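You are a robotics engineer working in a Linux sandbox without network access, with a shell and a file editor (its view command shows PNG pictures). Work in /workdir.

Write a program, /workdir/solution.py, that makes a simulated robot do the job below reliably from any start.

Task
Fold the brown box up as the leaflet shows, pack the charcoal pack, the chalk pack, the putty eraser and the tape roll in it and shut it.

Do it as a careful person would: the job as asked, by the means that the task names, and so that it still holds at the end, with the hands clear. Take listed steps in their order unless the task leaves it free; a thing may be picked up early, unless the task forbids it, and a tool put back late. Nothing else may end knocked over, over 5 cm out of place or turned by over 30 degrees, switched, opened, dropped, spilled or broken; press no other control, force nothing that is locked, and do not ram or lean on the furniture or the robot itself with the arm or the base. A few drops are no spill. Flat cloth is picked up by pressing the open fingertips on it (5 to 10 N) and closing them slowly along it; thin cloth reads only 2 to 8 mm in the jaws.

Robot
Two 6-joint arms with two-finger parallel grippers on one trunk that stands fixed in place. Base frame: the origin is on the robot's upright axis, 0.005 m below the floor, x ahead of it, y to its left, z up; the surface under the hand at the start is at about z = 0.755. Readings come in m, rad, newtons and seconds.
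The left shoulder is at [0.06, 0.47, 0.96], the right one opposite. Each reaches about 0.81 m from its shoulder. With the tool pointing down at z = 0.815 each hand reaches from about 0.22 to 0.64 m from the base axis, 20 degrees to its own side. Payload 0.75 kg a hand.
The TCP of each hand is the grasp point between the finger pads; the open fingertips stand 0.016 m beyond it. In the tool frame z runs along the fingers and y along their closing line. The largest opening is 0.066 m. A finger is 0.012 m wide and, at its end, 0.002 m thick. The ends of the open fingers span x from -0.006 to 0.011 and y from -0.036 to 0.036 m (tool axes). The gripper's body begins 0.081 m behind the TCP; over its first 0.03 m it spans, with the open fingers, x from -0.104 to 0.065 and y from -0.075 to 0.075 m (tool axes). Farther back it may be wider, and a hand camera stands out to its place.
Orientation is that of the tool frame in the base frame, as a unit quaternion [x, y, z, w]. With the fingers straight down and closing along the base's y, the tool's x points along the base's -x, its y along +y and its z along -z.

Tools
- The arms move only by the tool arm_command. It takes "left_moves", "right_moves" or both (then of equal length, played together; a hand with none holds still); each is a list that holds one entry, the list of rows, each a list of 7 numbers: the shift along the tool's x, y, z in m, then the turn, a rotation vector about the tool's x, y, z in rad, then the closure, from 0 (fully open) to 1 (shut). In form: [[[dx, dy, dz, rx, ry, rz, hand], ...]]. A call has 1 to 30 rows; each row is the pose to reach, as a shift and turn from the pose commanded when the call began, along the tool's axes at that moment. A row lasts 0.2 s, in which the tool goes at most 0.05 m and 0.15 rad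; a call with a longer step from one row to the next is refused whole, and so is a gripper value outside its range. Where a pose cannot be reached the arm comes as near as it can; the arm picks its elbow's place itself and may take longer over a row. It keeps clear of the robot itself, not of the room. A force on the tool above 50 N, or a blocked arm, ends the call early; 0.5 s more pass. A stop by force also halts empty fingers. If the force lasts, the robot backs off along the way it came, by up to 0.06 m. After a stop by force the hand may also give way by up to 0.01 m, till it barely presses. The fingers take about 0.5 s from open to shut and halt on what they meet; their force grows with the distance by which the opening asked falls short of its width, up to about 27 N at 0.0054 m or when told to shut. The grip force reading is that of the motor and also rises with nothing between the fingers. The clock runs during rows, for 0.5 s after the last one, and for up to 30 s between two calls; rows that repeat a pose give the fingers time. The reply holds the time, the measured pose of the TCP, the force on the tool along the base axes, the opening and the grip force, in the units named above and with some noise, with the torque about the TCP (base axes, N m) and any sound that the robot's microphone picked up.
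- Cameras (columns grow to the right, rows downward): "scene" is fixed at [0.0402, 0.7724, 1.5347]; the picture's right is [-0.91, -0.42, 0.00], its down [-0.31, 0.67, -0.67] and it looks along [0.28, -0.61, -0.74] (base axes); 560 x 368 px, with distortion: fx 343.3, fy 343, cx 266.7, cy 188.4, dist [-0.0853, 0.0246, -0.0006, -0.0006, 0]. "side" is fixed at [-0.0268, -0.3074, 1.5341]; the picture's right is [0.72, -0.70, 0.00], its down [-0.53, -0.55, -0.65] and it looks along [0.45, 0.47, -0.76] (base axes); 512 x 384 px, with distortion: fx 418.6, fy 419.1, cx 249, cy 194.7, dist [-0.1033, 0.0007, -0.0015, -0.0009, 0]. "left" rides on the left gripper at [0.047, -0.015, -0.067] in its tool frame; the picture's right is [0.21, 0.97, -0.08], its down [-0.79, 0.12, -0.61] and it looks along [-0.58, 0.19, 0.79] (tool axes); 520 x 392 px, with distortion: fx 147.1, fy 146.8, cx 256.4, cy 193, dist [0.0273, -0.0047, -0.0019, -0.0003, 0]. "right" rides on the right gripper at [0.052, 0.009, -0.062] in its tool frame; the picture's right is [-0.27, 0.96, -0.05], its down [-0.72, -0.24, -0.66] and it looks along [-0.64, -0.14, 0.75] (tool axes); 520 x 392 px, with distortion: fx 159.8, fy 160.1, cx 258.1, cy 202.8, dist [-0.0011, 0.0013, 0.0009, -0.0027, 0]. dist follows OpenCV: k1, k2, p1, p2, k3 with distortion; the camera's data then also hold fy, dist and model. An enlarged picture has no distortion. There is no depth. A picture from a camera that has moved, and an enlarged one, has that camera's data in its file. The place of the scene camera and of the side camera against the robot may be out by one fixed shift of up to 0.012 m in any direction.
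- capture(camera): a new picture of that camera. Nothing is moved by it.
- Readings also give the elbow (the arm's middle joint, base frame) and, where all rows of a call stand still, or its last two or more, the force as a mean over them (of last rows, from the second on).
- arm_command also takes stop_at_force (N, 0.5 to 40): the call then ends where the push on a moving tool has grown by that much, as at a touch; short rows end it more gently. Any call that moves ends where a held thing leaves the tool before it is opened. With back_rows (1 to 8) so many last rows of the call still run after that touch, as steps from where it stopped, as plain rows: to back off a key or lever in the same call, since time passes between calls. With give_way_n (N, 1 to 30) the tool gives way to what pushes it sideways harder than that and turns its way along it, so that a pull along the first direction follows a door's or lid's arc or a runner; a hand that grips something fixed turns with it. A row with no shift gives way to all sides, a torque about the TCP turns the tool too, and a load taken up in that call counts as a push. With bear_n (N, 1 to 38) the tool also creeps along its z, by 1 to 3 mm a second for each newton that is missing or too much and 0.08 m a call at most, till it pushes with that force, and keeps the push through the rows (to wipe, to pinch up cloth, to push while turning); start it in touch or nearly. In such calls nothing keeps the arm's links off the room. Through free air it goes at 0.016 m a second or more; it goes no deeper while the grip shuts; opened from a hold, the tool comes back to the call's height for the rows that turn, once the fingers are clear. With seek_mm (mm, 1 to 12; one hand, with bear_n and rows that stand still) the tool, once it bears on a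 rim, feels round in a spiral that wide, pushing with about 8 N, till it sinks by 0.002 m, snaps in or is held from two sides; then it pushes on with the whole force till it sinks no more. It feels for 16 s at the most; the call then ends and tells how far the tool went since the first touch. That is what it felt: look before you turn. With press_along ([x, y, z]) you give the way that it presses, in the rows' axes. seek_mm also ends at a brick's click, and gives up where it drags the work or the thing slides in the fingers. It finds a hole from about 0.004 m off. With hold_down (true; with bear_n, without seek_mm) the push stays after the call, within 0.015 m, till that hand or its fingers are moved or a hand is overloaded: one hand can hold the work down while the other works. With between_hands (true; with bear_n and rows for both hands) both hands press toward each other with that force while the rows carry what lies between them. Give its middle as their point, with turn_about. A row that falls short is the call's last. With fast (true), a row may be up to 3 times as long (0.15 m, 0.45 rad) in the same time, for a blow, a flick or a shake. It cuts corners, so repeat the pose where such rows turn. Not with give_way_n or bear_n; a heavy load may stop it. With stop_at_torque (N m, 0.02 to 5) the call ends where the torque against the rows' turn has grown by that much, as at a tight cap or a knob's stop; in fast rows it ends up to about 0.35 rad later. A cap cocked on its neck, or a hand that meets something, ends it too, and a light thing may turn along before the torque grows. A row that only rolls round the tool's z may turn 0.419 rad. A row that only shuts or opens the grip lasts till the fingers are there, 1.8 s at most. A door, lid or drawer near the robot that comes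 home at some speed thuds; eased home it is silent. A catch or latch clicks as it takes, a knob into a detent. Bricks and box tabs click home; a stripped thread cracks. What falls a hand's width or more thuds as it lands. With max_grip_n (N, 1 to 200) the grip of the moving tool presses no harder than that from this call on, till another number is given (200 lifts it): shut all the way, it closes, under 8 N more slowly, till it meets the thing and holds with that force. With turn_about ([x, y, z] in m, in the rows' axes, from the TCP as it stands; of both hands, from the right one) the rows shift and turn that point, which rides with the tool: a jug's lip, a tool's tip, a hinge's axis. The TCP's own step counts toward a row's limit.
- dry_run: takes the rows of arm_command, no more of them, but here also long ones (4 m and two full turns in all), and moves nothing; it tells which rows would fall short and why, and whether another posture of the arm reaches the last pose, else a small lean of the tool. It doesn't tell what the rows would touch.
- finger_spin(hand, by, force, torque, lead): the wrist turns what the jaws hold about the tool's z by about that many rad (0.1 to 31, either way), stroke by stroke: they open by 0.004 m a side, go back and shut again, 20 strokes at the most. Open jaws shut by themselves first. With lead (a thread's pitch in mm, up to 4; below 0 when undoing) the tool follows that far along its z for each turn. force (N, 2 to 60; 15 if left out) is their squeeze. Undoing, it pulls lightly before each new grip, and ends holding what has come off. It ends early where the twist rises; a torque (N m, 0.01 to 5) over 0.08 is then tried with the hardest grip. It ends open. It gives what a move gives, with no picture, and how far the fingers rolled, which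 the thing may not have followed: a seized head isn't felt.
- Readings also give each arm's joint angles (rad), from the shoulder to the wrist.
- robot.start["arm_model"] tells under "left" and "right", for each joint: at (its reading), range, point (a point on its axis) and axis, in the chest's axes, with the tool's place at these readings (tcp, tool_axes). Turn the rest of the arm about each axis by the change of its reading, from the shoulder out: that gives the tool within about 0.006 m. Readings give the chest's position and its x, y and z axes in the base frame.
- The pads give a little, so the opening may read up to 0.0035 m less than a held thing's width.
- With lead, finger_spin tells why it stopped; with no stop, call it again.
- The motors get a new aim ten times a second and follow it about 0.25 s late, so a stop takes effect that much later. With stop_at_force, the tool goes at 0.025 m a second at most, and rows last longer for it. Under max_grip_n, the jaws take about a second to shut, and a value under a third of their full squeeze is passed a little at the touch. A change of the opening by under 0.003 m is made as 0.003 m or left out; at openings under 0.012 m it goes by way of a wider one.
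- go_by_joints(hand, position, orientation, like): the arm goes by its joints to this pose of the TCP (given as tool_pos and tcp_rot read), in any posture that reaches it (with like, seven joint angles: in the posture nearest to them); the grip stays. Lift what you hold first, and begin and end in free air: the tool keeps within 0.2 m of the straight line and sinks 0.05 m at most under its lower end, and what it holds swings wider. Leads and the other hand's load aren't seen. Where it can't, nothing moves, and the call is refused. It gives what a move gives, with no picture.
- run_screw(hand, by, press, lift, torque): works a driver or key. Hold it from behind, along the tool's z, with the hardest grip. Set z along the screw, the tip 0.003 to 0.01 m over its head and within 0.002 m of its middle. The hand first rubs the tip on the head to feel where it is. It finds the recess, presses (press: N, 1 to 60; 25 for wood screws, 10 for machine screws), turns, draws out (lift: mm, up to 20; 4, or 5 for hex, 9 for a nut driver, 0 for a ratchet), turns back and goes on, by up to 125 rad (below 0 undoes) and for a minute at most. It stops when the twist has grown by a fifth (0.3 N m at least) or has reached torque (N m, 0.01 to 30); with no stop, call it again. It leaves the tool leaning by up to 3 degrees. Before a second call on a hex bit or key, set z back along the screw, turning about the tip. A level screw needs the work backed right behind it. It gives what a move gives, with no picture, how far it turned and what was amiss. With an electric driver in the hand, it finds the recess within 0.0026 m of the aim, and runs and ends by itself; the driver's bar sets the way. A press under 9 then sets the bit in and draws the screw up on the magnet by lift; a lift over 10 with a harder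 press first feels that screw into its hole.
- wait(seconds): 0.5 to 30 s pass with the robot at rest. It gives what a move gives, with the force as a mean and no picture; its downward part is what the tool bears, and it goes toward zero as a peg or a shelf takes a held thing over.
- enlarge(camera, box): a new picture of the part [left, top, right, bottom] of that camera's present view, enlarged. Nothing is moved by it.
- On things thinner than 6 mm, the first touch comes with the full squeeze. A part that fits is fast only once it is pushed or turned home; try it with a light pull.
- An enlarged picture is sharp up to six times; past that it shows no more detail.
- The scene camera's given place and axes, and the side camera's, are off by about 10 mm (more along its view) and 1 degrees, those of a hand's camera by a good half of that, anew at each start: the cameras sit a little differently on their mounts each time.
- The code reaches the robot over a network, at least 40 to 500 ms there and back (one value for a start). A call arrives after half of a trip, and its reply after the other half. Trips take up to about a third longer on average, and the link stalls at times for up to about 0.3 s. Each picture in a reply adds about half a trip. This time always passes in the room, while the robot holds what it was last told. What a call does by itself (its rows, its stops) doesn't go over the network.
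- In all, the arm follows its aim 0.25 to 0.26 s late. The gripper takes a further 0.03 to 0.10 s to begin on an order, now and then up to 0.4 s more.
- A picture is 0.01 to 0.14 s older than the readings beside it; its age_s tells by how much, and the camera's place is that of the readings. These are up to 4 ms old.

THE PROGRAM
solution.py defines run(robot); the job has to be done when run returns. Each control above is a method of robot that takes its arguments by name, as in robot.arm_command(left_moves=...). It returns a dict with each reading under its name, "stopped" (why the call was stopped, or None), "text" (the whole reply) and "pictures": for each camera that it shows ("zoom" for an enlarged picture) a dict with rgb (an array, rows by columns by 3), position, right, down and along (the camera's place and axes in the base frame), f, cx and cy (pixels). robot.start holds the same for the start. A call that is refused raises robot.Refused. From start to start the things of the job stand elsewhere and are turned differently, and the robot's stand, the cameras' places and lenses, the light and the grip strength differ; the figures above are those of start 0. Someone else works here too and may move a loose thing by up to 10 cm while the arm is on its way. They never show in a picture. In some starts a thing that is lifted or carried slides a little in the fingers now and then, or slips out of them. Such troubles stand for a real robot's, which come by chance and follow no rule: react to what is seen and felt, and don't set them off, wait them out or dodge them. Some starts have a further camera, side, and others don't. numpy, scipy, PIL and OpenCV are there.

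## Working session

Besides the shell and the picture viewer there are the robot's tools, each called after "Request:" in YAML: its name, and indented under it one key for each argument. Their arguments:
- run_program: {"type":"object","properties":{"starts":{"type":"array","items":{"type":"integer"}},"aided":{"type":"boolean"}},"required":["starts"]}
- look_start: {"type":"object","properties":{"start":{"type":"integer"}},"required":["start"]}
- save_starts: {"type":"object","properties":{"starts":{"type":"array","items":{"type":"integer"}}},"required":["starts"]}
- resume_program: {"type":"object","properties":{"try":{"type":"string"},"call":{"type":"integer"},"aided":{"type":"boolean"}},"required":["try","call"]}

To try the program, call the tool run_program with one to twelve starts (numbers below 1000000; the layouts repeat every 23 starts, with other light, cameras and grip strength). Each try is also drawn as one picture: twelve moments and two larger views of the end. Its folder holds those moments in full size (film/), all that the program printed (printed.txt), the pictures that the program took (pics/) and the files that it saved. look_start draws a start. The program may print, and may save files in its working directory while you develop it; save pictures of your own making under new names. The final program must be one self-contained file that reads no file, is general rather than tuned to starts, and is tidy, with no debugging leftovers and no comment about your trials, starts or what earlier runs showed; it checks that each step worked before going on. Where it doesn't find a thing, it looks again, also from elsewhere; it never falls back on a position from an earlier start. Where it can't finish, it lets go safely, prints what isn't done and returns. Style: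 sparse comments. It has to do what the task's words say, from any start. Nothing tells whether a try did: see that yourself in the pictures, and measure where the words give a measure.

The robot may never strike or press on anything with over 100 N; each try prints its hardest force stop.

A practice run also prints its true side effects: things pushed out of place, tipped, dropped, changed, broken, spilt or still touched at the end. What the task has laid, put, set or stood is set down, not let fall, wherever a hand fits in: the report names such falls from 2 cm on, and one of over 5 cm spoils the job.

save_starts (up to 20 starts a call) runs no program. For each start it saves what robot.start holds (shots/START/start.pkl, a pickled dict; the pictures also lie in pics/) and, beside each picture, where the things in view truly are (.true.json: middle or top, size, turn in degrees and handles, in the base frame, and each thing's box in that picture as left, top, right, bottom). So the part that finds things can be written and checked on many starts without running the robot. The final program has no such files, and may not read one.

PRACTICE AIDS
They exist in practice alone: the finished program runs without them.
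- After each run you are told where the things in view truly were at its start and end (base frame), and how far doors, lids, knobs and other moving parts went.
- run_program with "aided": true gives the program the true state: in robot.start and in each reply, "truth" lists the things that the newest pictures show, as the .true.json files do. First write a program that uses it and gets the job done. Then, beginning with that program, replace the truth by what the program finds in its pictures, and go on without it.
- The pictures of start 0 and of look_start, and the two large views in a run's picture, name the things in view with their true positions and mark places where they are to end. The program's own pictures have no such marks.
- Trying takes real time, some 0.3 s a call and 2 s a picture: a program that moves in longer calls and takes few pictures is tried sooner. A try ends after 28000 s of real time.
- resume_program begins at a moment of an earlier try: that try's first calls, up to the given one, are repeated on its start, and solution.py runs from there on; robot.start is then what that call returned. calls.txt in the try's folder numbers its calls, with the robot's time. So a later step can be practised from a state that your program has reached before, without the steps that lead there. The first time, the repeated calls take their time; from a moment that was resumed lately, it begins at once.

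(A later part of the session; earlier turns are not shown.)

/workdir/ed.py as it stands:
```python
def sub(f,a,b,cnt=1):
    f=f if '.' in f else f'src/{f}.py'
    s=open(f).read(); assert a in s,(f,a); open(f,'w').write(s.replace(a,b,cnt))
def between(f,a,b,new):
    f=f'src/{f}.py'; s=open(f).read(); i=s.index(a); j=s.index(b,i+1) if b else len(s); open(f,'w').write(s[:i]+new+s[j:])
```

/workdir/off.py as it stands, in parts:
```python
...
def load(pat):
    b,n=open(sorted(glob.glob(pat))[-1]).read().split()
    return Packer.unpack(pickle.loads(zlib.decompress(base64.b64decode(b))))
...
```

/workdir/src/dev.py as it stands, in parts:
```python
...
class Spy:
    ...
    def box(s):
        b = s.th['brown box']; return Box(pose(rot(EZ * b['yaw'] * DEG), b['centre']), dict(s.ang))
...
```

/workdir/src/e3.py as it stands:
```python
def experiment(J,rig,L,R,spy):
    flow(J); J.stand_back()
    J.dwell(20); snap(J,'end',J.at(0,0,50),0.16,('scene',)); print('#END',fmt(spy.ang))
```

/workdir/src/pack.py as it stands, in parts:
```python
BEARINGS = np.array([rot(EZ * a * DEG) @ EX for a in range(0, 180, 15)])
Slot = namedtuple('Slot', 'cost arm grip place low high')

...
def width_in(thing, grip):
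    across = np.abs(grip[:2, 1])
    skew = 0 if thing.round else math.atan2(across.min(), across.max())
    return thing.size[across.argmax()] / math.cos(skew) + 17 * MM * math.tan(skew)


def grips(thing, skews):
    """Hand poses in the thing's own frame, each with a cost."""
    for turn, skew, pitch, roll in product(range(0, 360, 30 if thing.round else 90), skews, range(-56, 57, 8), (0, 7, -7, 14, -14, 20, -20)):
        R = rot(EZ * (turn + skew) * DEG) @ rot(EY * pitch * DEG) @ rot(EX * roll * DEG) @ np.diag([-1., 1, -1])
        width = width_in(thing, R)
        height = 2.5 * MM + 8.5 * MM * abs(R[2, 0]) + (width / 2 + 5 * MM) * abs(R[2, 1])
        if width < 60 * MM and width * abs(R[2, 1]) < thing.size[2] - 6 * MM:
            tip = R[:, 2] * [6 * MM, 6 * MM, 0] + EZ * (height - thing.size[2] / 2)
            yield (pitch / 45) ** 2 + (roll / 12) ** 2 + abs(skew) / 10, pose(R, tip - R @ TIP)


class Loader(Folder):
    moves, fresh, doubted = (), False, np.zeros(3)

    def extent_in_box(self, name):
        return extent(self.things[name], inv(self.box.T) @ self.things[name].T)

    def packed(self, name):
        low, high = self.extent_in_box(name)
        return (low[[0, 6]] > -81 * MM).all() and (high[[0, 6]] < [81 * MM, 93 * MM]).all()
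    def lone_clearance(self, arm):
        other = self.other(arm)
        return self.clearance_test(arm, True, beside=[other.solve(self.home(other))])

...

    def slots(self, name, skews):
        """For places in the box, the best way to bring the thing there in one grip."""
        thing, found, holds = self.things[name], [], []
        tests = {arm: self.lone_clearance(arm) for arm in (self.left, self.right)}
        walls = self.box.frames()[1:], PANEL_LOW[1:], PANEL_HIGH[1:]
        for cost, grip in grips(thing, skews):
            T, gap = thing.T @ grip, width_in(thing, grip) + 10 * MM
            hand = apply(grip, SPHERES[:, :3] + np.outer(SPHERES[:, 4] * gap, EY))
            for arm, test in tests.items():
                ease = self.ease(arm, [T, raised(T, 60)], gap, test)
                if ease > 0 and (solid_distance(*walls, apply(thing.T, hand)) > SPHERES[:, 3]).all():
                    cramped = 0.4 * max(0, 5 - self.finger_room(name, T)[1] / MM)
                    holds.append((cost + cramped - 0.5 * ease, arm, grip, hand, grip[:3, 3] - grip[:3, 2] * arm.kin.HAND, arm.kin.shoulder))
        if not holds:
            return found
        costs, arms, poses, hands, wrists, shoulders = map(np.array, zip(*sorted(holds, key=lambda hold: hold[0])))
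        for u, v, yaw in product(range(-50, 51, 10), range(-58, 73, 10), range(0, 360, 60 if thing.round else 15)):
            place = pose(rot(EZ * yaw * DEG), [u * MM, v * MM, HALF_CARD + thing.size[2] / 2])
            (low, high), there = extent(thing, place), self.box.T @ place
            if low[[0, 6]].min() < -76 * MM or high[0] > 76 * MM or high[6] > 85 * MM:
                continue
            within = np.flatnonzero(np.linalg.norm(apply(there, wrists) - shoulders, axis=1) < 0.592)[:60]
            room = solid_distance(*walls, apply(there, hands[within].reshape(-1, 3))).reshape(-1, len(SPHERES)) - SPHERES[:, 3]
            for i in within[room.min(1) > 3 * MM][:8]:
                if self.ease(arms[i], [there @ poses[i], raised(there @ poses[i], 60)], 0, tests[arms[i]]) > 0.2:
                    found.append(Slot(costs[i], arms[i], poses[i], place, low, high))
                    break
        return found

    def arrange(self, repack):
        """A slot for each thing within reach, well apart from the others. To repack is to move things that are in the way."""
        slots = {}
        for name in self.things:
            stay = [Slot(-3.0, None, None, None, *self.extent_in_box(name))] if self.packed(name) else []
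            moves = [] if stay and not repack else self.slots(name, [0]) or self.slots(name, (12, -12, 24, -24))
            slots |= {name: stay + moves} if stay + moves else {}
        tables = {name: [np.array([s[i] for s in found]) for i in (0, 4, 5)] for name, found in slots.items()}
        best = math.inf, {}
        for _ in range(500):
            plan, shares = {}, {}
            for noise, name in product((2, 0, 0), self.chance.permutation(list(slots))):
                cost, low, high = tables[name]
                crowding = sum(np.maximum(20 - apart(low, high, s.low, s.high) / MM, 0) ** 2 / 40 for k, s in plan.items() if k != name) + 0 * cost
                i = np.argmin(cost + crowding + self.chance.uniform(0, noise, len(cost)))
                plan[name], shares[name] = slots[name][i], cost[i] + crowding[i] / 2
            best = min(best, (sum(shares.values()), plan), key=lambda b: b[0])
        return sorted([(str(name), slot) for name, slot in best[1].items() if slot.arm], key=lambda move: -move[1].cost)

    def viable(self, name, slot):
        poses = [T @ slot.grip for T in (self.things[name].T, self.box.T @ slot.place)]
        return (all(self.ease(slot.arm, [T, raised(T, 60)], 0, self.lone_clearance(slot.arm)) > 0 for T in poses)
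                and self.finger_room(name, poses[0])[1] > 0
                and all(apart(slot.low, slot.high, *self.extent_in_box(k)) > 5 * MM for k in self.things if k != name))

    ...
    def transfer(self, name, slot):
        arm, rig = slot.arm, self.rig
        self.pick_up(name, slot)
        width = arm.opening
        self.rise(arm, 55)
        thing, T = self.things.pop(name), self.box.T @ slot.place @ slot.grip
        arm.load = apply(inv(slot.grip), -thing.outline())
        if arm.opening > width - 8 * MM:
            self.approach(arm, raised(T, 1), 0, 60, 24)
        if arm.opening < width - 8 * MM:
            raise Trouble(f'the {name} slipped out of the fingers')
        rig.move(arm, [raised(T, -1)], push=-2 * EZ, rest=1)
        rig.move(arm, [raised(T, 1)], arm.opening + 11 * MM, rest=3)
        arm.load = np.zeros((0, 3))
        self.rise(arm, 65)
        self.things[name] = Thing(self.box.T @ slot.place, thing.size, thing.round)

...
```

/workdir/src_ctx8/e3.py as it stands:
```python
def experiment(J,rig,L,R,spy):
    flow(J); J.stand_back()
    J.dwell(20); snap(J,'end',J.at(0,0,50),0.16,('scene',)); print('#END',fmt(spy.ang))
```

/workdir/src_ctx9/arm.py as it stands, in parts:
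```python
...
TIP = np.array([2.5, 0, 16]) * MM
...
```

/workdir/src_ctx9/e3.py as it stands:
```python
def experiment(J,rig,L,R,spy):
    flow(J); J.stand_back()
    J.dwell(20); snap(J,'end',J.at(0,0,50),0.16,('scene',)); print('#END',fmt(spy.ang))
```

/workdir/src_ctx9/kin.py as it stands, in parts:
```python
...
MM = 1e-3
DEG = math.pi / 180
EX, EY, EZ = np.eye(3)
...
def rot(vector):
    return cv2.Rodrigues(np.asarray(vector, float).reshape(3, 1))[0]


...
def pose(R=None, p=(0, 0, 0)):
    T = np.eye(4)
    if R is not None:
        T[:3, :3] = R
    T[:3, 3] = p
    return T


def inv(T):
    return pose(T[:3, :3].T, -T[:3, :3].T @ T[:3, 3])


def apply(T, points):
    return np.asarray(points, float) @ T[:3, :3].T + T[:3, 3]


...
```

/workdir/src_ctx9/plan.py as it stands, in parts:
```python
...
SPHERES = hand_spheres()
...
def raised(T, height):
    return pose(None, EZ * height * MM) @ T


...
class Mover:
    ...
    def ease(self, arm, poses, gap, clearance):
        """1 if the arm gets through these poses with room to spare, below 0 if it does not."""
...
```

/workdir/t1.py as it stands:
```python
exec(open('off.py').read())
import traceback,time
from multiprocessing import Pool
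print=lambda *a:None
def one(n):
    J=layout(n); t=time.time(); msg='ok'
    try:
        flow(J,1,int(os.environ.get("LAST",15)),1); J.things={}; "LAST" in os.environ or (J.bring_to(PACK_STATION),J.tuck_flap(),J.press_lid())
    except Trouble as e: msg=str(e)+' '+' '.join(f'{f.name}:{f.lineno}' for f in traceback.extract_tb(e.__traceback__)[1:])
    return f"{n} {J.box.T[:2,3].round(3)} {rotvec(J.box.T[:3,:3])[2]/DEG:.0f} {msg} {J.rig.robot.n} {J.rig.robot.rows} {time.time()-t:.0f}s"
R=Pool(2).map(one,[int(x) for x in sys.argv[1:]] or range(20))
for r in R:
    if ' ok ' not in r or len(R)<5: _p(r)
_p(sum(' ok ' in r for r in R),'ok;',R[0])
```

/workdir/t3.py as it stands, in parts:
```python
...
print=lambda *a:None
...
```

```bash
cd /workdir && cat src/arm.py && cat off.py
```

```text
class Trouble(Exception):
    pass


class Stopped(Trouble):
    pass


class OutOfReach(Trouble):
    pass


def small(x):
    return pose(rot(x[3:6]), x[:3])


FULL_GAP = 65.9 * MM
TIP = np.array([2.5, 0, 16]) * MM


class Arm:
    """Plans in true poses. Sag and friction of the soft joints are fed forward."""
    SAG = np.array([0, 3.15, 1.8, 17, 12, 0]) * 1e-3
    DRY = np.array([2.9, 9.5, 8, 3.4, 4.6, 4.2]) * 1e-3
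    LOADED = np.array([0, 1.4, 0, 0, 0, 0]) * 1e-3
    STIFFNESS = np.array([43, 265, 227, 78, 37, 10.4])
    load, adrift = np.zeros((0, 3)), False

    def __init__(self, name, start):
        self.name = name
        self.kin = Kinematics(start['arm_model'][name], start['chest position'])
        self.offsets, self.mount = np.zeros(6), np.zeros(6)
        self.way, self.trim = np.zeros(6), np.zeros(6)
        self.shoulder_bias, self.preload, self.push = np.zeros(2), np.zeros(6), np.zeros(3)
        self.command = self.aim = None
        self.take(start)
        self.gap = self.opening

    def take(self, reply):
        n = self.name
        self.read = pose(Rotation.from_quat(reply[n + '_tcp_rot']).as_matrix(), reply[n + '_tool_pos'])
        self.q = np.delete(reply[n + '_joint angles'], 2)
        self.opening = reply[n + '_opening']
        self.force = np.array(reply[n + '_ft_force'])

    def correction(self, q):
        return self.kin.forward(q + self.offsets) @ inv(self.kin.forward(q))

    @property
    def tool(self):
        return self.correction(self.q) @ self.read

    @property
    def goal(self):
        return self.kin.forward(self.aim)

    def blockers(self):
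        """Spheres that cover what the arm hides from a camera."""
        T, _, joints = self.kin.chain(self.q + self.offsets)
        hand = [(2.5 - 0.08 * d, f * (self.opening / MM / 2 + 0.3 * d + 1), 16 - d, 5 + 0.28 * d) for d in range(2, 75, 6) for f in (-1, 1)]
        hand = np.array(hand + [(0, y, -100, 30) for y in (-50, 0, 50)] + [(-85, 0, -112, 35), (52, 0, -78, 18), (0, 0, -150, 42)]) * MM
        links = [(*(a + (b - a) * s), 0.045) for a, b in zip(joints[1:3], joints[2:4]) for s in np.linspace(0, 1, 7)]
        return np.vstack([np.c_[apply(T, hand[:, :3]), hand[:, 3]], links])

    def gravity(self, q):
        T, axes, points = self.kin.chain(q)
        torque = np.zeros(6)
        for mass, p, n in ((0.79, 0.3 * points[1] + 0.7 * points[2], 2), (0.73, 0.38 * points[2] + 0.62 * points[3], 3),
                           (0.75, points[3] + 0.075 * T[:3, 2], 6)):
            torque[:n] += np.sum(np.cross(p - points[:n], -9.81 * mass * EZ) * axes[:n], 1)
        return torque

    def solve(self, T):
        if self.kin.margin(T) <= 0:
            raise OutOfReach(f'the {self.name} hand cannot reach {np.round(T[:3, 3], 3)}')
        return self.kin.inverse(T)

    def torque(self, q, push):
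        return self.kin.jacobian(q).T @ np.r_[push, np.cross(self.kin.forward(q)[:3, :3] @ TIP, push)]

    def step_to(self, q, push):
        dq = (q - self.aim) / 0.0006
        torque = self.torque(q, push)
        preload = torque / self.STIFFNESS
        self.way = np.clip(self.way + dq + (preload - self.preload) / 0.004, -1, 1)
        self.aim, self.preload, self.push = q, preload, push
        g = self.gravity(q)
        lag = self.SAG * g - self.way * (self.DRY + self.LOADED * np.abs(g - torque))
        lag[1] += self.shoulder_bias @ [1, self.way[1]]
        T = self.kin.forward(q - self.offsets - lag + preload)
        return pose(rot(self.trim[3:]) @ T[:3, :3], T[:3, 3] + self.trim[:3])

    def halted(self):
        q = self.kin.inverse(self.read)
        self.command, self.adrift = self.kin.forward(q - self.SAG * self.gravity(q)), True

    def relax(self):
        """Takes the present posture for the aim."""
        self.aim = self.q + self.offsets
        self.trim, self.preload, self.push = np.zeros(6), np.zeros(6), np.zeros(3)

    def error(self):
        goal, tool = self.goal, self.tool
        return np.r_[goal[:3, 3] - tool[:3, 3], rotvec(goal[:3, :3] @ tool[:3, :3].T)]


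class Rig:
    def __init__(self, robot):
        self.robot = robot
        self.left, self.right = Arm('left', robot.start), Arm('right', robot.start)
        self.arms = {'left': self.left, 'right': self.right}
        self.heard = ''

    def take(self, reply):
        for arm in self.arms.values():
            arm.take(reply)
        self.heard += reply['text']

    def anchor(self, arm, T):
        """Rows are relative to the last command; only this call sets it outright."""
        self.take(self.robot.go_by_joints(hand=arm.name, position=T[:3, 3].tolist(), like=np.insert(arm.q, 2, 0).tolist(),
                                          orientation=Rotation.from_matrix(T[:3, :3]).as_quat().tolist()))
        arm.command, arm.adrift = T, False

    def refresh(self, arm):
        if arm.adrift:
            with suppress(self.robot.Refused):
                self.anchor(arm, arm.command)

    def play(self, tracks, **options):
        """tracks: per arm, equally many (joint angles, finger gap, push)."""
        aims = [{arm: (arm.step_to(q, push), gap) for arm, (q, gap, push) in zip(tracks, steps)} for steps in zip(*tracks.values())]
        while aims:
            aims, options = self.send(aims, options), {}

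    def send(self, aims, options):
        """One call toward these aims (per arm: command and gap); gives those that are left. A stop resets the commands of both arms."""
        rows, last = [], {arm: (arm.command, arm.gap) for arm in self.arms.values()}
        for aim in aims:
            moves = [inv(last[arm][0]) @ T for arm, (T, _) in aim.items()]
            n = 1 + int(max(max(np.linalg.norm(D[:3, 3]) / 0.048, np.linalg.norm(rotvec(D[:3, :3])) / 0.145) for D in moves))
            rows += [{arm: (blend(last[arm][0], T, (i + 1) / n), gap) for arm, (T, gap) in aim.items()} for i in range(n)]
            last |= aim
        part, moves = rows[:30], {}
        for arm in part[0]:
            steps = [(inv(arm.command) @ row[arm][0], row[arm][1]) for row in part]
            moves[arm.name + '_moves'] = [[[*D[:3, 3].tolist(), *rotvec(D[:3, :3]).tolist(), float(np.clip(1 - gap / FULL_GAP, 0, 1))] for D, gap in steps]]
        reply = self.robot.arm_command(**moves, **options)
        self.take(reply)
        for arm, aim in part[-1].items():
            arm.command, arm.gap = aim
        short = 'out of reach' in reply['text']
        for arm in last if reply['stopped'] else part[0] if short else ():
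            arm.halted()
        if short or reply['stopped'] and 'held thing' not in reply['stopped']:
            raise Stopped(reply['stopped'] or 'a hand fell short of its path')
        if not reply['stopped']:
            return rows[30:]
        done = int(re.search(r'row (\d+)', reply['stopped']).group(1))
        return [last | row for row in rows[min(done, len(rows) - 1):]]

    def line(self, arm, poses, gap=None, step=10 * MM, rest=0, push=(0, 0, 0)):
        track, A, now, push = [], arm.goal, arm.gap, np.array(push, float)
        gaps = gap if np.ndim(gap) else [arm.gap if gap is None else gap] * len(poses)
        for B, g in zip(poses, gaps):
            D = inv(A) @ B
            n = 1 + int(max(np.linalg.norm(D[:3, 3]) / step, np.linalg.norm(rotvec(D[:3, :3])) / min(0.12, 15 * step)))
            track += [(arm.solve(blend(A, B, (i + 1) / n)), now + (g - now) * (i + 1) / n, push) for i in range(n)]
            A, now = B, g
        return track + track[-1:] * rest

    def move(self, arm, poses, gap=None, step=10 * MM, rest=0, push=(0, 0, 0), **options):
        self.play({arm: self.line(arm, poses, gap, step, rest, push)}, **options)

    def steer(self, goals, steps=3):
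        """A short move of several hands against a springy load that also makes up for their last miss. goals: per arm (pose, gap, push)."""
        for arm in goals:
            arm.trim[:3] += 0.8 * np.clip(arm.error()[:3], -6 * MM, 6 * MM)
        self.play({arm: [(arm.solve(blend(arm.goal, T, s)), arm.gap + s * (gap - arm.gap), arm.push + s * (push - arm.push))
                         for s in np.arange(1, steps + 1) / steps] for arm, (T, gap, push) in goals.items()})

    def swing(self, arm, postures, gap=None):
        track, q0 = [], arm.aim
        for q1 in postures:
            if q1 is q0 and track:
                continue
            shift = np.linalg.norm((arm.kin.forward(q1) - arm.kin.forward(q0))[:3, 3])
            n = 1 + int(max(np.linalg.norm(q1 - q0) / 0.13, shift / 0.035))
            track += [(q0 + (q1 - q0) * (i + 1) / n, arm.gap if gap is None else gap, np.zeros(3)) for i in range(n)]
            q0, swept = q1, abs(q1[1] - q0[1])
        arm.trim = np.zeros(6)
        self.play({arm: track + track[-1:] * 2})
        if swept > 0.05:
            miss = -arm.error()[2] / arm.kin.jacobian(arm.q)[2, 1]
            arm.shoulder_bias += 0.2 * np.clip(miss, -0.008, 0.008) * np.array([1, arm.way[1]])

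    def pause(self, arm):
        self.play({arm: [(arm.aim, arm.gap, arm.push)] * 2})

    def nudge(self, arm, twist):
        J = arm.kin.jacobian(arm.aim)
        dq = J.T @ np.linalg.solve(J @ J.T + 1e-5 * np.eye(6), twist)
        arm.way = np.clip(arm.way + dq / 0.0006, -1, 1)
        arm.trim += twist
        self.pause(arm)

    def settle(self, arm, tolerance=0.8 * MM, axes=(1, 1, 1), tries=3):
        for _ in range(tries):
            e = arm.error()[:3] * axes
            if np.abs(e).max() < tolerance:
                break
            self.nudge(arm, np.r_[np.clip(e, -0.01, 0.01), 0, 0, 0])


def hand_pose(tip, closing, lean=(0, 0, 0), finger=0, gap=0.0):
    """Tool pose with a fingertip (0: their middle) at tip. The jaws close along closing; the wrist leans toward lean by its length."""
    y = unit([closing[0], closing[1], 0])
    R = rot(np.cross(EZ, lean)) @ np.c_[np.cross(y, -EZ), y, -EZ]
    return pose(R, tip - R @ (TIP + EY * finger * gap / 2))
# offline helpers: load a checkpoint without the robot
import pickle, json, glob, os, sys
exec(''.join(open(f'/workdir/src/{p.strip()}.py').read() for p in open('/workdir/src/ORDER')))
import builtins
_p=print
exec(open('/workdir/src/dev.py').read())
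print=builtins.print
np.set_printoptions(suppress=True, linewidth=200, precision=3)
def load(pat):
    b,n=open(sorted(glob.glob(pat))[-1]).read().split()
    return Packer.unpack(pickle.loads(zlib.decompress(base64.b64decode(b))))
class Fake:
    """perfect robot for planning tests"""
    class Refused(Exception): pass
    def __init__(s,J): s.J=J; s.n=0; s.rows=0; s.last={}
    def state(s): return ''
    def reply(s):
        s.n+=1; r={'text':'click','stopped':None}
        for a in s.J.rig.arms.values():
            q=(a.aim-a.offsets) if a.aim is not None else a.q; T=a.kin.forward(q); n=a.name
            r[n+'_tcp_rot']=Rotation.from_matrix(T[:3,:3]).as_quat(); r[n+'_tool_pos']=T[:3,3]; r[n+'_joint angles']=np.insert(q,2,0)
            r[n+'_opening']=s.opening(a); r[n+'_ft_force']=[0,0,0]; r[n+'_grip_force']=0
        s.last=r
        return r
    def opening(s,a):
        f=sys._getframe()
        while f:
            if f.f_code.co_name in ('lever','pry'): return 0.0385
            if f.f_code.co_name=='lock_front': return max(a.gap,0.0095)
            if f.f_code.co_name=='transfer': return max(a.gap,f.f_locals['width'])
            f=f.f_back
        return max(a.gap,0.0025)
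    def arm_command(s,**k):
        for a in s.J.rig.arms.values():
            if a.name+'_moves' in k: a.gap=(1-k[a.name+'_moves'][0][-1][6])*FULL_GAP
        s.rows+=len((k.get('left_moves') or k.get('right_moves'))[0]); return s.reply()
    def wait(s,**k): return s.reply()
    def go_by_joints(s,**k): return s.reply()
def offline(pat):
    J=load(pat); J.rig.robot=Fake(J); Job.look=fake_look
    return J
def show(J,arm,tag=''):
    T=inv(J.box.T)@arm.goal
    print(tag,arm.name,'tip',np.round(apply(T,TIP)*1000),'z',T[:3,2].round(2),'x',T[:3,0].round(2),'q',arm.aim.round(2),'clear',round(J.clearance_test(arm,True)(arm.aim,arm.gap)*1000))
def verbose():
    ap=Mover.approach
    def f(J,arm,*a,**k): ap(J,arm,*a,**k); show(J,arm,sys._getframe(1).f_code.co_name)
    Mover.approach=f

def fake_look(J,creases,target=None):
    global track,agreement
    ag=agreement; agreement=lambda *a:1; keep=track; track=lambda v,b,c:b; Job.snapshot=lambda *a:None; Job.overviews=lambda *a:[]
    try: real_look(J,creases,target)
    finally: track=keep; agreement=ag
def layout(n):
    s=pickle.load(open(f'/workdir/shots/{n}/start.pkl','rb')); th={}
    for f in glob.glob(f'/workdir/shots/{n}/pics/*.true.json'):
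        for t in json.load(open(f))['things']: th[t['name']]=t
    class R: start=s
    J=Job(R); J.rig.robot=Fake(J); Job.look=fake_look; d=pickle.load(open('/workdir/layouts.pkl','rb'))[n]
    J.box=Box(d['T']); J.board=Thing(*d['board']); J.edge=d['edge']; J.far_limit=max(0.63,J.edge[0]+0.2*J.edge[1]+FREE_DEPTH); J.rig.robot.th=th
    b=th['brown box']; J.frame=d['T']@inv(pose(rot(EZ*b['yaw']*DEG),b['centre'])); true_things(J)
    J.wake(); J.park(J.right); J.park(J.left)
    return J
def why(J,arm,poses,gap=FULL_GAP,**k):
    c=J.clearance_test(arm,True,**k); out=[]
    for T in poses:
        q=arm.kin.inverse(T)
        out.append('none' if q is None else f"m{arm.kin.margin(T):.2f}(j{np.argmin(np.minimum(q-arm.kin.low,arm.kin.high-q))}) c{c(q,gap)*1000:.0f}")
    return ' | '.join(out)
```

```bash
cd /workdir && cat > /tmp/e.py <<'EOF'
from ed import *
sub('pack',"""        poses = [T @ slot.grip for T in (self.things[name].T, self.box.T @ slot.place)]
        return (all(self.ease(slot.arm, [T, raised(T, 60)], 0, self.lone_clearance(slot.arm)) > 0 for T in poses)""",
"""        poses = [T @ slot.grip for T in (self.things[name].T, self.box.T @ slot.place)]
        return (all(self.ease(slot.arm, [T, raised(T, 60)], 0, self.lone_clearance(slot.arm)) > -0.2 for T in poses)""")
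EOF
PYTHONPATH=. python3 /tmp/e.py; cat t5.py; python3 - <<'EOF'
import json,glob
import numpy as np
for n in range(20):
    th={}
    for f in glob.glob(f'/workdir/shots/{n}/pics/*.true.json'):
        for t in json.load(open(f))['things']: th[t['name']]=t
    print(n,' '.join(f"{k[:5]}({t['centre'][0]*1000:.0f},{t['centre'][1]*1000:.0f},{t.get('yaw',0):.0f})" for k,t in th.items() if 'centre' in t))
EOF
```

```text
src=open('t3.py').read().split("if __name__")[0]; exec(src)
for a in ((14,1),(17,0)):
    J=make(*a); name='charcoal pack'
    for rep in (False,):
        for n,s in J.arrange(rep): 
            poses = [T @ s.grip for T in (J.things[n].T, J.box.T @ s.place)]
            _p(n,round(s.cost,1),s.arm.name,(s.place[:2,3]*1000).round(),J.viable(n,s),[round(J.ease(s.arm,[T,raised(T,60)],0,J.lone_clearance(s.arm)),2) for T in poses],J.finger_room(n,poses[0]),s.grip[:3,2].round(2))
0 brown(468,219,13) charc(326,-111,107) chalk(409,-101,160) putty(484,-80,111) tape (576,-13,-128) narro(447,-73,108) red d(419,-323,0) brown(357,193,0) brown(386,74,0) brown(330,308,0) brown(508,53,0) brown(496,103,0) brown(502,78,0) brown(440,335,0) brown(311,425,0)
1 brown(390,204,-23) charc(594,-37,-93) chalk(522,-57,-110) putty(447,-47,168) tape (366,-45,157) narro(483,-52,-82) red d(463,-298,0) brown(285,249,0) brown(447,48,0) brown(323,47,0) brown(437,314,0) brown(332,358,0) brown(344,95,0) brown(238,137,0) brown(333,71,0)
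2 brown(425,55,-12) charc(480,-273,85) chalk(393,-245,-92) putty(332,-240,-142) tape (276,-197,174) brown(314,78,0) brown(289,-41,0) brown(401,-62,0) brown(396,-87,0) brown(391,-112,0) brown(338,194,0) brown(450,172,0) brown(537,32,0) red d(322,-421,0) brown(512,-87,0)
3 brown(510,186,-5) charc(556,-102,-97) chalk(482,-124,-99) putty(417,-101,-161) tape (329,-130,32) narro(458,-114,-83) red d(437,-332,0) brown(495,16,0) brown(497,41,0) brown(386,75,0) brown(500,67,0) woode(634,-342,-92) brown(397,196,0) brown(613,54,0) brown(408,314,0)
4 brown(434,131,-9) charc(550,-155,-117) chalk(491,-142,78) putty(386,-139,-176) tape (318,-170,-174) narro(435,-157,-91) red d(413,-403,0) brown(303,28,0) brown(416,13,0) brown(321,148,0) brown(412,-12,0) brown(408,-37,0) brown(529,-6,0) brown(339,266,0) brown(547,114,0)
5 brown(502,254,35) charc(599,-48,79) chalk(530,-50,90) putty(454,-52,-117) tape (346,-64,122) brown(408,188,0) brown(340,285,0) brown(479,89,0) half (636,-643,-66) brown(433,351,0) brown(280,386,0) brown(571,157,0) brown(586,136,0) narro(479,-69,-80) brown(600,115,0)
6 brown(417,99,24) charc(599,-155,78) chalk(490,-160,119) putty(409,-180,42) tape (334,-190,-109) brown(313,53,0) brown(265,161,0) brown(368,208,0) brown(363,-59,0) brown(466,-10,0) brown(521,146,0) brown(225,272,0) brown(472,254,0) brown(322,312,0) brown(476,-33,0)
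7 brown(491,307,6) charc(591,-73,-95) chalk(500,-68,83) putty(440,-29,133) tape (340,-14,-147) brown(377,295,0) brown(389,174,0) brown(503,188,0) brown(505,162,0) brown(508,137,0) brown(365,413,0) brown(479,425,0) brown(604,318,0) brown(616,197,0) narro(474,-50,-99)
8 brown(437,72,2) charc(330,-242,-70) chalk(408,-241,34) putty(503,-226,-90) tape (560,-227,93) brown(323,67,0) brown(328,-55,0) brown(442,-48,0) brown(443,-74,0) brown(444,-99,0) brown(318,186,0) red d(408,-433,0) brown(432,191,0) brown(551,76,0) brown(556,-46,0)
9 brown(462,166,3) charc(569,-139,-82) chalk(472,-139,106) putty(412,-162,-34) tape (322,-158,105) narro(434,-158,-86) red d(338,-384,0) brown(470,-4,0) brown(348,161,0) brown(353,40,0) brown(468,21,0) woode(532,-415,-98) brown(467,47,0) brown(343,280,0) brown(581,50,0)
10 brown(443,124,9) charc(662,-150,-78) chalk(593,-188,59) putty(522,-178,-23) tape (456,-196,80) brown(330,105,0) brown(350,-15,0) brown(311,222,0) brown(462,6,0) brown(423,242,0) brown(467,-19,0) brown(471,-44,0) brown(556,143,0) brown(301,340,0) brown(575,23,0)
11 brown(399,104,-24) charc(547,-210,-135) chalk(476,-182,76) putty(385,-161,161) tape (319,-154,4) narro(430,-184,-100) brown(295,151,0) brown(246,39,0) brown(330,-52,0) brown(351,-5,0) brown(454,-53,0) red d(406,-385,0) brown(343,259,0) brown(340,-28,0) brown(448,213,0)
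12 brown(502,234,4) charc(581,-98,-103) chalk(519,-69,-127) putty(445,-40,-75) tape (379,-35,-174) narro(476,-70,-101) brown(397,105,0) brown(388,226,0) red d(455,-292,0) brown(510,115,0) brown(512,89,0) brown(514,64,0) brown(381,345,0) brown(494,353,0) brown(624,120,0)
13 brown(480,184,9) charc(597,-108,-80) chalk(530,-96,-61) putty(440,-87,31) tape (376,-65,53) brown(367,167,0) brown(350,284,0) brown(462,302,0) brown(385,47,0) brown(342,402,0) brown(498,66,0) half (491,-676,-120) brown(446,415,0) brown(502,40,0) brown(593,201,0)
14 brown(458,309,6) charc(603,51,127) chalk(525,7,-67) putty(442,5,129) tape (386,-41,-3) narro(499,11,-70) brown(359,175,0) brown(477,139,0) brown(474,165,0) brown(345,296,0) brown(472,190,0) brown(332,414,0) brown(445,427,0) red d(503,-262,0) brown(572,322,0)
15 brown(437,188,4) charc(555,-121,108) chalk(483,-119,77) putty(426,-104,5) tape (358,-93,163) brown(323,181,0) brown(316,299,0) brown(430,307,0) brown(331,59,0) brown(445,69,0) brown(447,43,0) brown(551,195,0) brown(448,18,0) brown(544,314,0) brown(318,417,0)
16 brown(429,153,9) charc(561,-155,-104) chalk(485,-154,106) putty(421,-169,-129) tape (331,-169,71) brown(316,135,0) half (622,-608,-67) brown(335,15,0) brown(298,252,0) brown(448,35,0) brown(452,9,0) brown(456,-16,0) brown(410,270,0) beari(608,-877,-68)
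17 brown(441,307,4) charc(618,36,110) chalk(548,-1,-97) putty(477,-33,-158) tape (412,-42,166) brown(433,426,0) brown(327,299,0) brown(319,418,0) brown(555,315,0) brown(546,434,0) brown(449,188,0) brown(425,540,0) brown(451,162,0) brown(336,178,0) brown(320,536,0)
18 brown(385,99,10) charc(605,-207,-79) chalk(511,-203,92) putty(449,-174,-79) tape (375,-206,-131) brown(273,79,0) narro(492,-196,-92) brown(295,-41,0) brown(416,-69,0) brown(252,196,0) brown(407,-18,0) brown(411,-44,0) brown(364,217,0) red d(523,-428,0) brown(498,120,0)
19 brown(449,172,3) charc(544,-110,86) chalk(467,-98,-150) putty(373,-85,-111) tape (294,-124,-143) brown(335,166,0) brown(341,45,0) brown(455,53,0) brown(329,285,0) brown(456,27,0) brown(458,2,0) narro(418,-106,-93) brown(443,291,0) brown(563,178,0) brown(569,57,0)
```

```bash
cd /workdir && cp -r src src_ctx10 && cat > /tmp/e.py <<'EOF'
from ed import *
sub('pack',"Slot = namedtuple('Slot', 'cost arm grip place low high')","Slot = namedtuple('Slot', 'cost low high arm grip held place', defaults=[None] * 4)")
between('pack',"def grips(thing, skews):","class Loader",'''def grips(thing, awkward):
    """Hand poses in the thing's own frame, each with a cost: before the jaws shut, and once they have squared the thing up."""
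    variants = product((0, 12, -12, 24, -24, 34, -34), (0, 0.18, -0.18)) if awkward and not thing.round else [(0, 0)]
    for turn, (skew, shift), pitch, roll in product(range(0, 360, 30 if thing.round else 90), variants, range(-56, 57, 8), (0, 7, -7, 14, -14, 20, -20)):
        R = rot(EZ * (turn + skew) * DEG) @ rot(EY * pitch * DEG) @ rot(EX * roll * DEG) @ np.diag([-1., 1, -1])
        width = width_in(thing, R)
        height = 2.5 * MM + 8.5 * MM * abs(R[2, 0]) + (width / 2 + 5 * MM) * abs(R[2, 1])
        if width < 60 * MM and width * abs(R[2, 1]) < thing.size[2] - 6 * MM:
            T = pose(R, R[:, 2] * [6 * MM, 6 * MM, 0] + EZ * (height - thing.size[2] / 2) - R @ TIP)
            middle = shift * thing.size * (rot(EZ * turn * DEG) @ EX)
            cost = (pitch / 45) ** 2 + (roll / 12) ** 2 + abs(skew) / 10 + 12 * abs(shift)
            yield cost, pose(None, middle) @ T, pose(rot(-EZ * skew * DEG), middle) @ T


''')
sub('pack',"def slots(self, name, skews):","def slots(self, name, awkward):")
sub('pack',"""        for cost, grip in grips(thing, skews):
            T, gap = thing.T @ grip, width_in(thing, grip) + 10 * MM
            hand = apply(grip, SPHERES[:, :3] + np.outer(SPHERES[:, 4] * gap, EY))
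""","""        for cost, grip, held in grips(thing, awkward):
            T, gap = thing.T @ grip, width_in(thing, grip) + 10 * MM
            hand = SPHERES[:, :3] + np.outer(SPHERES[:, 4] * gap, EY)
""")
sub('pack',"apply(thing.T, hand)) > SPHERES","apply(T, hand)) > SPHERES")
sub('pack',"arm, grip, hand, grip[:3, 3] - grip[:3, 2] * arm.kin.HAND, arm.kin.shoulder))","arm, grip, held, apply(held, hand), apply(held, -EZ * arm.kin.HAND), arm.kin.shoulder))")
sub('pack',"costs, arms, poses, hands,","costs, arms, picks, poses, hands,")
sub('pack',"Slot(costs[i], arms[i], poses[i], place, low, high)","Slot(costs[i], low, high, arms[i], picks[i], poses[i], place)")
sub('pack',"Slot(-3.0, None, None, None, *self.extent_in_box(name))","Slot(-3.0, *self.extent_in_box(name))")
sub('pack',"self.slots(name, [0]) or self.slots(name, (12, -12, 24, -24))","self.slots(name, False) or self.slots(name, True)")
sub('pack',"for i in (0, 4, 5)]","for i in range(3)]")
sub('pack',"poses = [T @ slot.grip for T in (self.things[name].T, self.box.T @ slot.place)]","poses = [self.things[name].T @ slot.grip, self.box.T @ slot.place @ slot.held]")
sub('pack',"""self.box.T @ slot.place @ slot.grip
        arm.load = apply(inv(slot.grip),""","""self.box.T @ slot.place @ slot.held
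        arm.load = apply(inv(slot.held),""")
EOF
PYTHONPATH=. python3 /tmp/e.py; time OMP_NUM_THREADS=1 python3 t3.py 4 7 10 14 17
```

```text
16 ok of 16
real	1m55.694s
user	3m44.127s
sys	0m0.189s
```

```bash
cd /workdir && time OMP_NUM_THREADS=1 LAST=15 timeout 570 python3 t1.py 2>&1 | cut -c1-150 | tail -24
```

```text
20 ok; 0 [0.395 0.115] 0 ok 297 2959 28s
real	4m51.630s
user	9m19.665s
sys	0m0.185s
```

```bash
cd /workdir && python3 build.py src/e3.py && cat logs.sh && sed -n 1,195p src/dev.py
```

```text
n=$(ls -d /workdir/runs/*/ | sort | tail -1 | sed 's/.*runs.\([0-9]*\)_.*/\1/'); for d in /workdir/runs/${n}_*; do echo "== $(basename $d)"; grep -E "${1:-.}" $d/log.txt | tail -n ${2:-200} | cut -c1-${3:-200}; done

import pickle, base64, zlib, io, os, re
from PIL import Image
np.set_printoptions(suppress=True, linewidth=200, precision=1)
import builtins
def print(*a):
    with open('log.txt', 'a') as f: builtins.print(*a, file=f)
def tip(J, a, f=-1): return apply(inv(J.box.T) @ a.tool, TIP + EY * f * a.opening / 2) * 1000
def brief(J, a, tag='', f=-1):
    print(f"#{J.rig.robot.n} {tag} {tip(J,a,f).round(1).tolist()} F{(J.box.T[:3,:3].T@a.force).round().astype(int).tolist()} o{a.opening*1000:.1f} {J.rig.robot.state()}".replace(', ', ','))
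SHORT = {'left side': ('side', -1), 'right side': ('side', 1), 'left front ear': ('front ear', -1), 'right front ear': ('front ear', 1),
         'front wall': 'front', 'wall top': 'top', 'inner wall': 'inner', 'left back ear': ('back ear', -1), 'right back ear': ('back ear', 1),
         'back wall': 'back', 'lid': 'lid', 'left lid wing': ('wing', -1), 'right lid wing': ('wing', 1), 'lid flap': 'flap'}
def abbr(k):
    return k if isinstance(k, str) else ''.join(w[0] for w in k[0].split()) + '-+'[k[1] > 0]
def fmt(angles):
    return ' '.join(f'{abbr(k)}={v:.0f}' for k, v in angles.items() if abs(v) > 1.5)
class Spy:
    def __init__(s, robot):
        s.r = robot; s.start = robot.start; s.Refused = robot.Refused; s.n = 0; s.th = {}; s.ang = {}; s.fresh = {}; s.k = 0; s.shown = {}; s.rec = []; s.J = None; s.take(robot.start)
    def take(s, r):
        s.fresh = {}
        for t in r.get('truth', []):
            s.th[t['name']] = t
            if 'moves' in t and t['name'][10:] in SHORT: s.ang[SHORT[t['name'][10:]]] = s.fresh[SHORT[t['name'][10:]]] = t['now']
    def box(s):
        b = s.th['brown box']; return Box(pose(rot(EZ * b['yaw'] * DEG), b['centre']), dict(s.ang))
    def state(s):
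        b = s.th.get('brown box')
        if not b: return ''
        return f"box {[round(x*1000) for x in b['centre']]} {b['yaw']:.0f} t{b['tilt']} " + s.changed()
    def changed(s):
        new = {k: s.fresh[k] for k in NAMES if k in s.fresh and abs(s.fresh[k] - s.shown.get(k, 0)) > 1.5}; s.shown.update(new)
        return ' '.join(f'{abbr(k)}={v:.0f}' for k, v in new.items())
    def __getattr__(s, name):
        def f(**k):
            s.n += 1
            if s.rec and s.rec[-1][0] == s.n - 1: s.rec[-1][1].update({a.name: a.command for a in s.J.rig.arms.values()})
            r = getattr(s.r, name)(**k); s.take(r)
            s.last = r
            if s.J and name == 'arm_command':
                s.rec.append((s.n, {a.name: a.command for a in s.J.rig.arms.values()}, {x: y for x, y in r.items() if x not in ('pictures', 'truth', 'text')}))
                if s.n % 5 == 0: pickle.dump(s.rec, open('rec.pkl', 'wb'))
            odd = [l for l in r['text'].split('\n') if not re.match(r'(left_|right_|chest|time_s|taken|left joints|right joints|[\d.]+ times|every row|stops so far)', l)]
            if odd: print(f'  #{s.n} !', ' | '.join(odd)[:300])
            return r
        return f
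def note(J, tag=''):
    r = J.rig
    o = ' '.join(f"{a.name[0]}: e{(J.box.T[:3,:3].T@a.error()[:3]*1000).round().astype(int).tolist()} fz{a.force[2]:.0f} o{a.opening*1000:.1f}" for a in r.arms.values() if a.aim is not None and a.tool[2,3]<J.box.T[2,3]+0.29)
    print(f'#{r.robot.n} {tag} {o} | {r.robot.state()}'.replace(', ', ','))
def snap(J, tag, P=None, half=0.16, cams=('scene', 'side')):
    spy = J.rig.robot
    for cam in cams:
        if cam in ('left', 'right'):
            p = spy.capture(camera=cam)['pictures'][cam]
        elif cam in J.fixed:
            c = J.fixed[cam]; Q = J.box.T[:3, 3] + 0.03 * EZ if P is None else P
            x, y = c.project(Q); h = half / np.linalg.norm(Q - c.T[:3, 3]) * c.focal[0]
            H, W = c.rgb.shape[:2]
            p = spy.enlarge(camera=cam, box=[max(0, int(x - h)), max(0, int(y - h * .7)), min(W, int(x + h)), min(H, int(y + h * .7))])['pictures']['zoom']
        else: continue
        Image.fromarray(p['rgb']).save(f's{spy.n:03d}_{tag}_{cam}.png')
def checkpoint(J, tag):
    spy = J.rig.robot; J.rig.robot = None; J.rig.heard = ''
    import copy
    K = copy.deepcopy(J); J.rig.robot = spy
    for c in K.fixed.values():
        for a, v in list(vars(c).items()):
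            if isinstance(v, np.ndarray) and v.size > 1e4: setattr(c, a, np.zeros(v.shape[:2] + (0,)))
    open(f'ck_{tag}.txt', 'w').write(base64.b64encode(zlib.compress(pickle.dumps(Packer.pack(K)))).decode() + f' {spy.n}')
    print(f'CHECKPOINT {tag} call {spy.n}')
class Packer:
    @staticmethod
    def pack(o):
        f = io.BytesIO()
        class P(pickle.Pickler):
            def persistent_id(s, x):
                return x.__name__ if isinstance(x, type) and globals().get(x.__name__) is x and x.__module__ == Packer.__module__ else None
        P(f).dump(o); return f.getvalue()
    @staticmethod
    def unpack(b):
        class U(pickle.Unpickler):
            def persistent_load(s, n): return globals()[n]
        return U(io.BytesIO(b)).load()
def restore(spy):
    b, n = CHECK.split()
    J = Packer.unpack(pickle.loads(zlib.decompress(base64.b64decode(b)))); J.rig.robot = spy; spy.n = int(n); spy.J = J
    return J
Mover.chance = np.random.default_rng(0)
def overlay(view, box, name):
    im = view.rgb.copy()
    _, _, px, _, bk = box.contour(view)
    for p, b in zip(px, bk): im[int(round(p[1])), int(round(p[0]))] = (255, 0, 255) if b else (0, 255, 0)
    Image.fromarray(im).save(name)
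def flow(J, first=0, last=99, tries=6):
    import traceback
    if first == 0: J.wake()
    for i, (task, step, doubts) in enumerate(J.steps()):
        if not first <= i <= last: continue
        def f():
            try: step()
            except Trouble as e:
                print(f'#{J.rig.robot.n} TROUBLE {i} {e} @', ' '.join(f'{x.name}:{x.lineno}' for x in traceback.extract_tb(e.__traceback__)[1:4])); raise
        J.persist(f, doubts, tries)
        if isinstance(J.rig.robot, Spy): checkpoint(J, f'{i:02d}')
def run(robot):
    import traceback
    spy = Spy(robot)
    J = restore(spy) if CHECK else Job(spy)
    spy.J = J
    try: experiment(J, J.rig, J.rig.left, J.rig.right, spy)
    except Trouble as e: print('#END GAVE UP', e)
    except Exception: print('#END CRASH', traceback.format_exc()[-700:])
    pickle.dump(spy.rec, open('rec.pkl', 'wb'))
    checkpoint(J, 'end')
ITEMS = {'charcoal pack': 'charcoal pack', 'chalk pack': 'chalk pack', 'putty eraser': 'putty eraser', 'tape roll': 'tape roll'}
def true_things(J):
    spy = J.rig.robot
    J.things = {k: Thing(J.frame @ pose(rot(EZ * spy.th[k]['yaw'] * DEG), spy.th[k]['centre']), np.array(spy.th[k]['size']), k == 'tape roll') for k in ITEMS if k in spy.th}
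def dump_views(J, views, name, **more):
    import copy
    vs = [copy.copy(v) for v in views]
    for v in vs: v.log = None
    open(name, 'wb').write(Packer.pack(dict(views=vs, th=dict(J.rig.robot.th), frame=J.frame, board=J.board, **more)))
real_look, real_survey = Job.look, Job.survey
USE_TRUTH = False
def dev_survey(J):
    spy = J.rig.robot; views = real_survey(J); J.frame = getattr(J, 'frame', pose())
    print(f"#{spy.n} SURVEY", (J.box.T[:3,3]*1000).round(), 'off', ((J.box.T[:3,3]-spy.box().T[:3,3])*1000).round() if spy.th else '', 'agree', round(agreement(views, J.box), 2), 'edge', np.round(J.edge,2).tolist(), 'board', (J.board.T[:2,3]*1000).round(), (J.board.size*1000).round())
    dump_views(J, views, 'survey.pkl', box=J.box)
    return views
def dev_look(J, creases, *a, **k):
    spy = J.rig.robot; guess = J.box.bent({n: x[0] for n, x in creases.items()}); spy.ang = {}
    views = real_look(J, creases, *a, **k); est = J.box
    if not spy.th:
        print(f"#{spy.n} LOOK {(est.T[:2,3]*1000).round().astype(int).tolist()} {rotvec(est.T[:3,:3])[2]/DEG:.0f} a{agreement(views, est):.2f} " + fmt({n: est.angles[n] for n in creases}))
        dump_views(J, views, f'look{spy.n:04d}.pkl', guess=guess, creases=creases, true=None)
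        return views
    if not hasattr(J, 'framed'): J.frame = est.T @ inv(spy.box().T); J.framed = 1
    true = Box(J.frame @ spy.box().T, guess.angles | spy.ang); true.T[2, 3] = est.T[2, 3]
    dump_views(J, views, f'look{spy.n:04d}.pkl', guess=guess, creases=creases, true=true)
    D = inv(true.T) @ est.T
    print(f"#{spy.n} LOOK {(true.T[:2,3]*1000).round().astype(int).tolist()} {spy.th['brown box']['yaw']:.0f} d{(D[:2,3]*1000).round().astype(int).tolist()} a{agreement(views, est):.2f} ".replace(', ', ',')
          + ' '.join(f'{abbr(n)}={true.angles[n]:.0f}({est.angles[n]-true.angles[n]:+.0f})' for n in NAMES if n in creases or abs(true.angles[n] - est.angles[n]) > 4))
    if USE_TRUTH:
        J.box = Box(est.T if np.linalg.norm(D[:2, 3]) < 0.004 else true.T, true.angles)
    return views
Job.look, Job.survey = dev_look, dev_survey
def traced(J):
    play = Rig.play
    def f(s, tracks, **k):
        import sys
        fr = sys._getframe(1)
        while fr.f_code.co_name in ('move', 'swing', 'nudge', 'settle', 'pause', 'follow'): fr = fr.f_back
        try: play(s, tracks, **k)
        finally:
            if fr.f_code.co_name not in QUIET:
                for a in tracks: brief(J, a, f"{fr.f_code.co_name}:{fr.f_lineno-fr.f_code.co_firstlineno} {a.name[0]} e{(J.box.T[:3,:3].T@a.error()[:3]*1000).round().astype(int).tolist()} g{s.robot.last[a.name+'_grip_force']:.0f}", 0)
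    Rig.play = f
QUIET = {'travel', 'approach', 'rise'}
def rewind(J, rec, n):
    """set the arms' state to that after call n of an earlier try"""
    _, cmds, reply = [r for r in rec if r[0] == n][0]
    for a in J.rig.arms.values():
        a.take(reply); a.command = cmds[a.name]; a.aim = a.q + a.offsets; a.trim = np.zeros(6); a.gap = a.opening
    J.rig.robot.n = n
def closeup(J, cam, P, half, tag):
    spy = J.rig.robot
    c = J.fixed[cam] if cam in J.fixed else J.snapshot(J.rig.arms[cam])
    x, y = c.project(P); h = half / np.linalg.norm(P - c.T[:3, 3]) * c.focal[0]; H, W = c.rgb.shape[:2]
    if cam not in J.fixed: Image.fromarray(c.rgb).save(f's{spy.n:03d}_{tag}_{cam}.png')
    try: p = spy.enlarge(camera=cam, box=[max(0, int(x - h)), max(0, int(y - h * .7)), min(W, int(x + h)), min(H, int(y + h * .7))])['pictures']['zoom']
    except spy.Refused: return
    Image.fromarray(p['rgb']).save(f's{spy.n:03d}_{tag}_{cam}.png')
def chain(J):
    a = J.rig.robot.ang; b = Box(pose(), dict(a))
    p = b.point('inner', 50, -195) * 1000
    return f"({a['front']},{a['top']},{a['inner']}) tab x{p[1]+96.5:.2f} z{p[2]:.2f}"
real_find = Job.find_things
def dev_find(J, views):
    real_find(J, views); spy = J.rig.robot; out = []
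    if not isinstance(spy, Spy): return
    frame = getattr(J, 'frame', None)
    if frame is None: frame = J.frame = J.box.T @ inv(spy.box().T) if spy.th else pose()
    for k in ITEMS:
        if k not in J.things: out.append(k[:4] + ' MISSING'); continue
        x = J.things[k]; s = f"{k[:4]} {(x.T[:2,3]*1000).round().astype(int).tolist()}"
        if k in spy.th:
            t = spy.th[k]; D = inv(frame @ pose(rot(EZ * t['yaw'] * DEG), t['centre'])) @ x.T
            s += f" d{np.linalg.norm(D[:2,3])*1000:.0f} z{D[2,3]*1000:.0f} {0 if x.round else wrap(rotvec(D[:3,:3])[2],math.pi)/DEG:.0f}°" + (f" TILT{t['tilt']}" if t['tilt'] > 3 else '')
        out.append(s)
    print(f'#{spy.n} THINGS', ' | '.join(out).replace(', ', ','))
    dump_views(J, views, f'things{spy.n:04d}.pkl', box=J.box, edge=J.edge)
Job.find_things = dev_find
```

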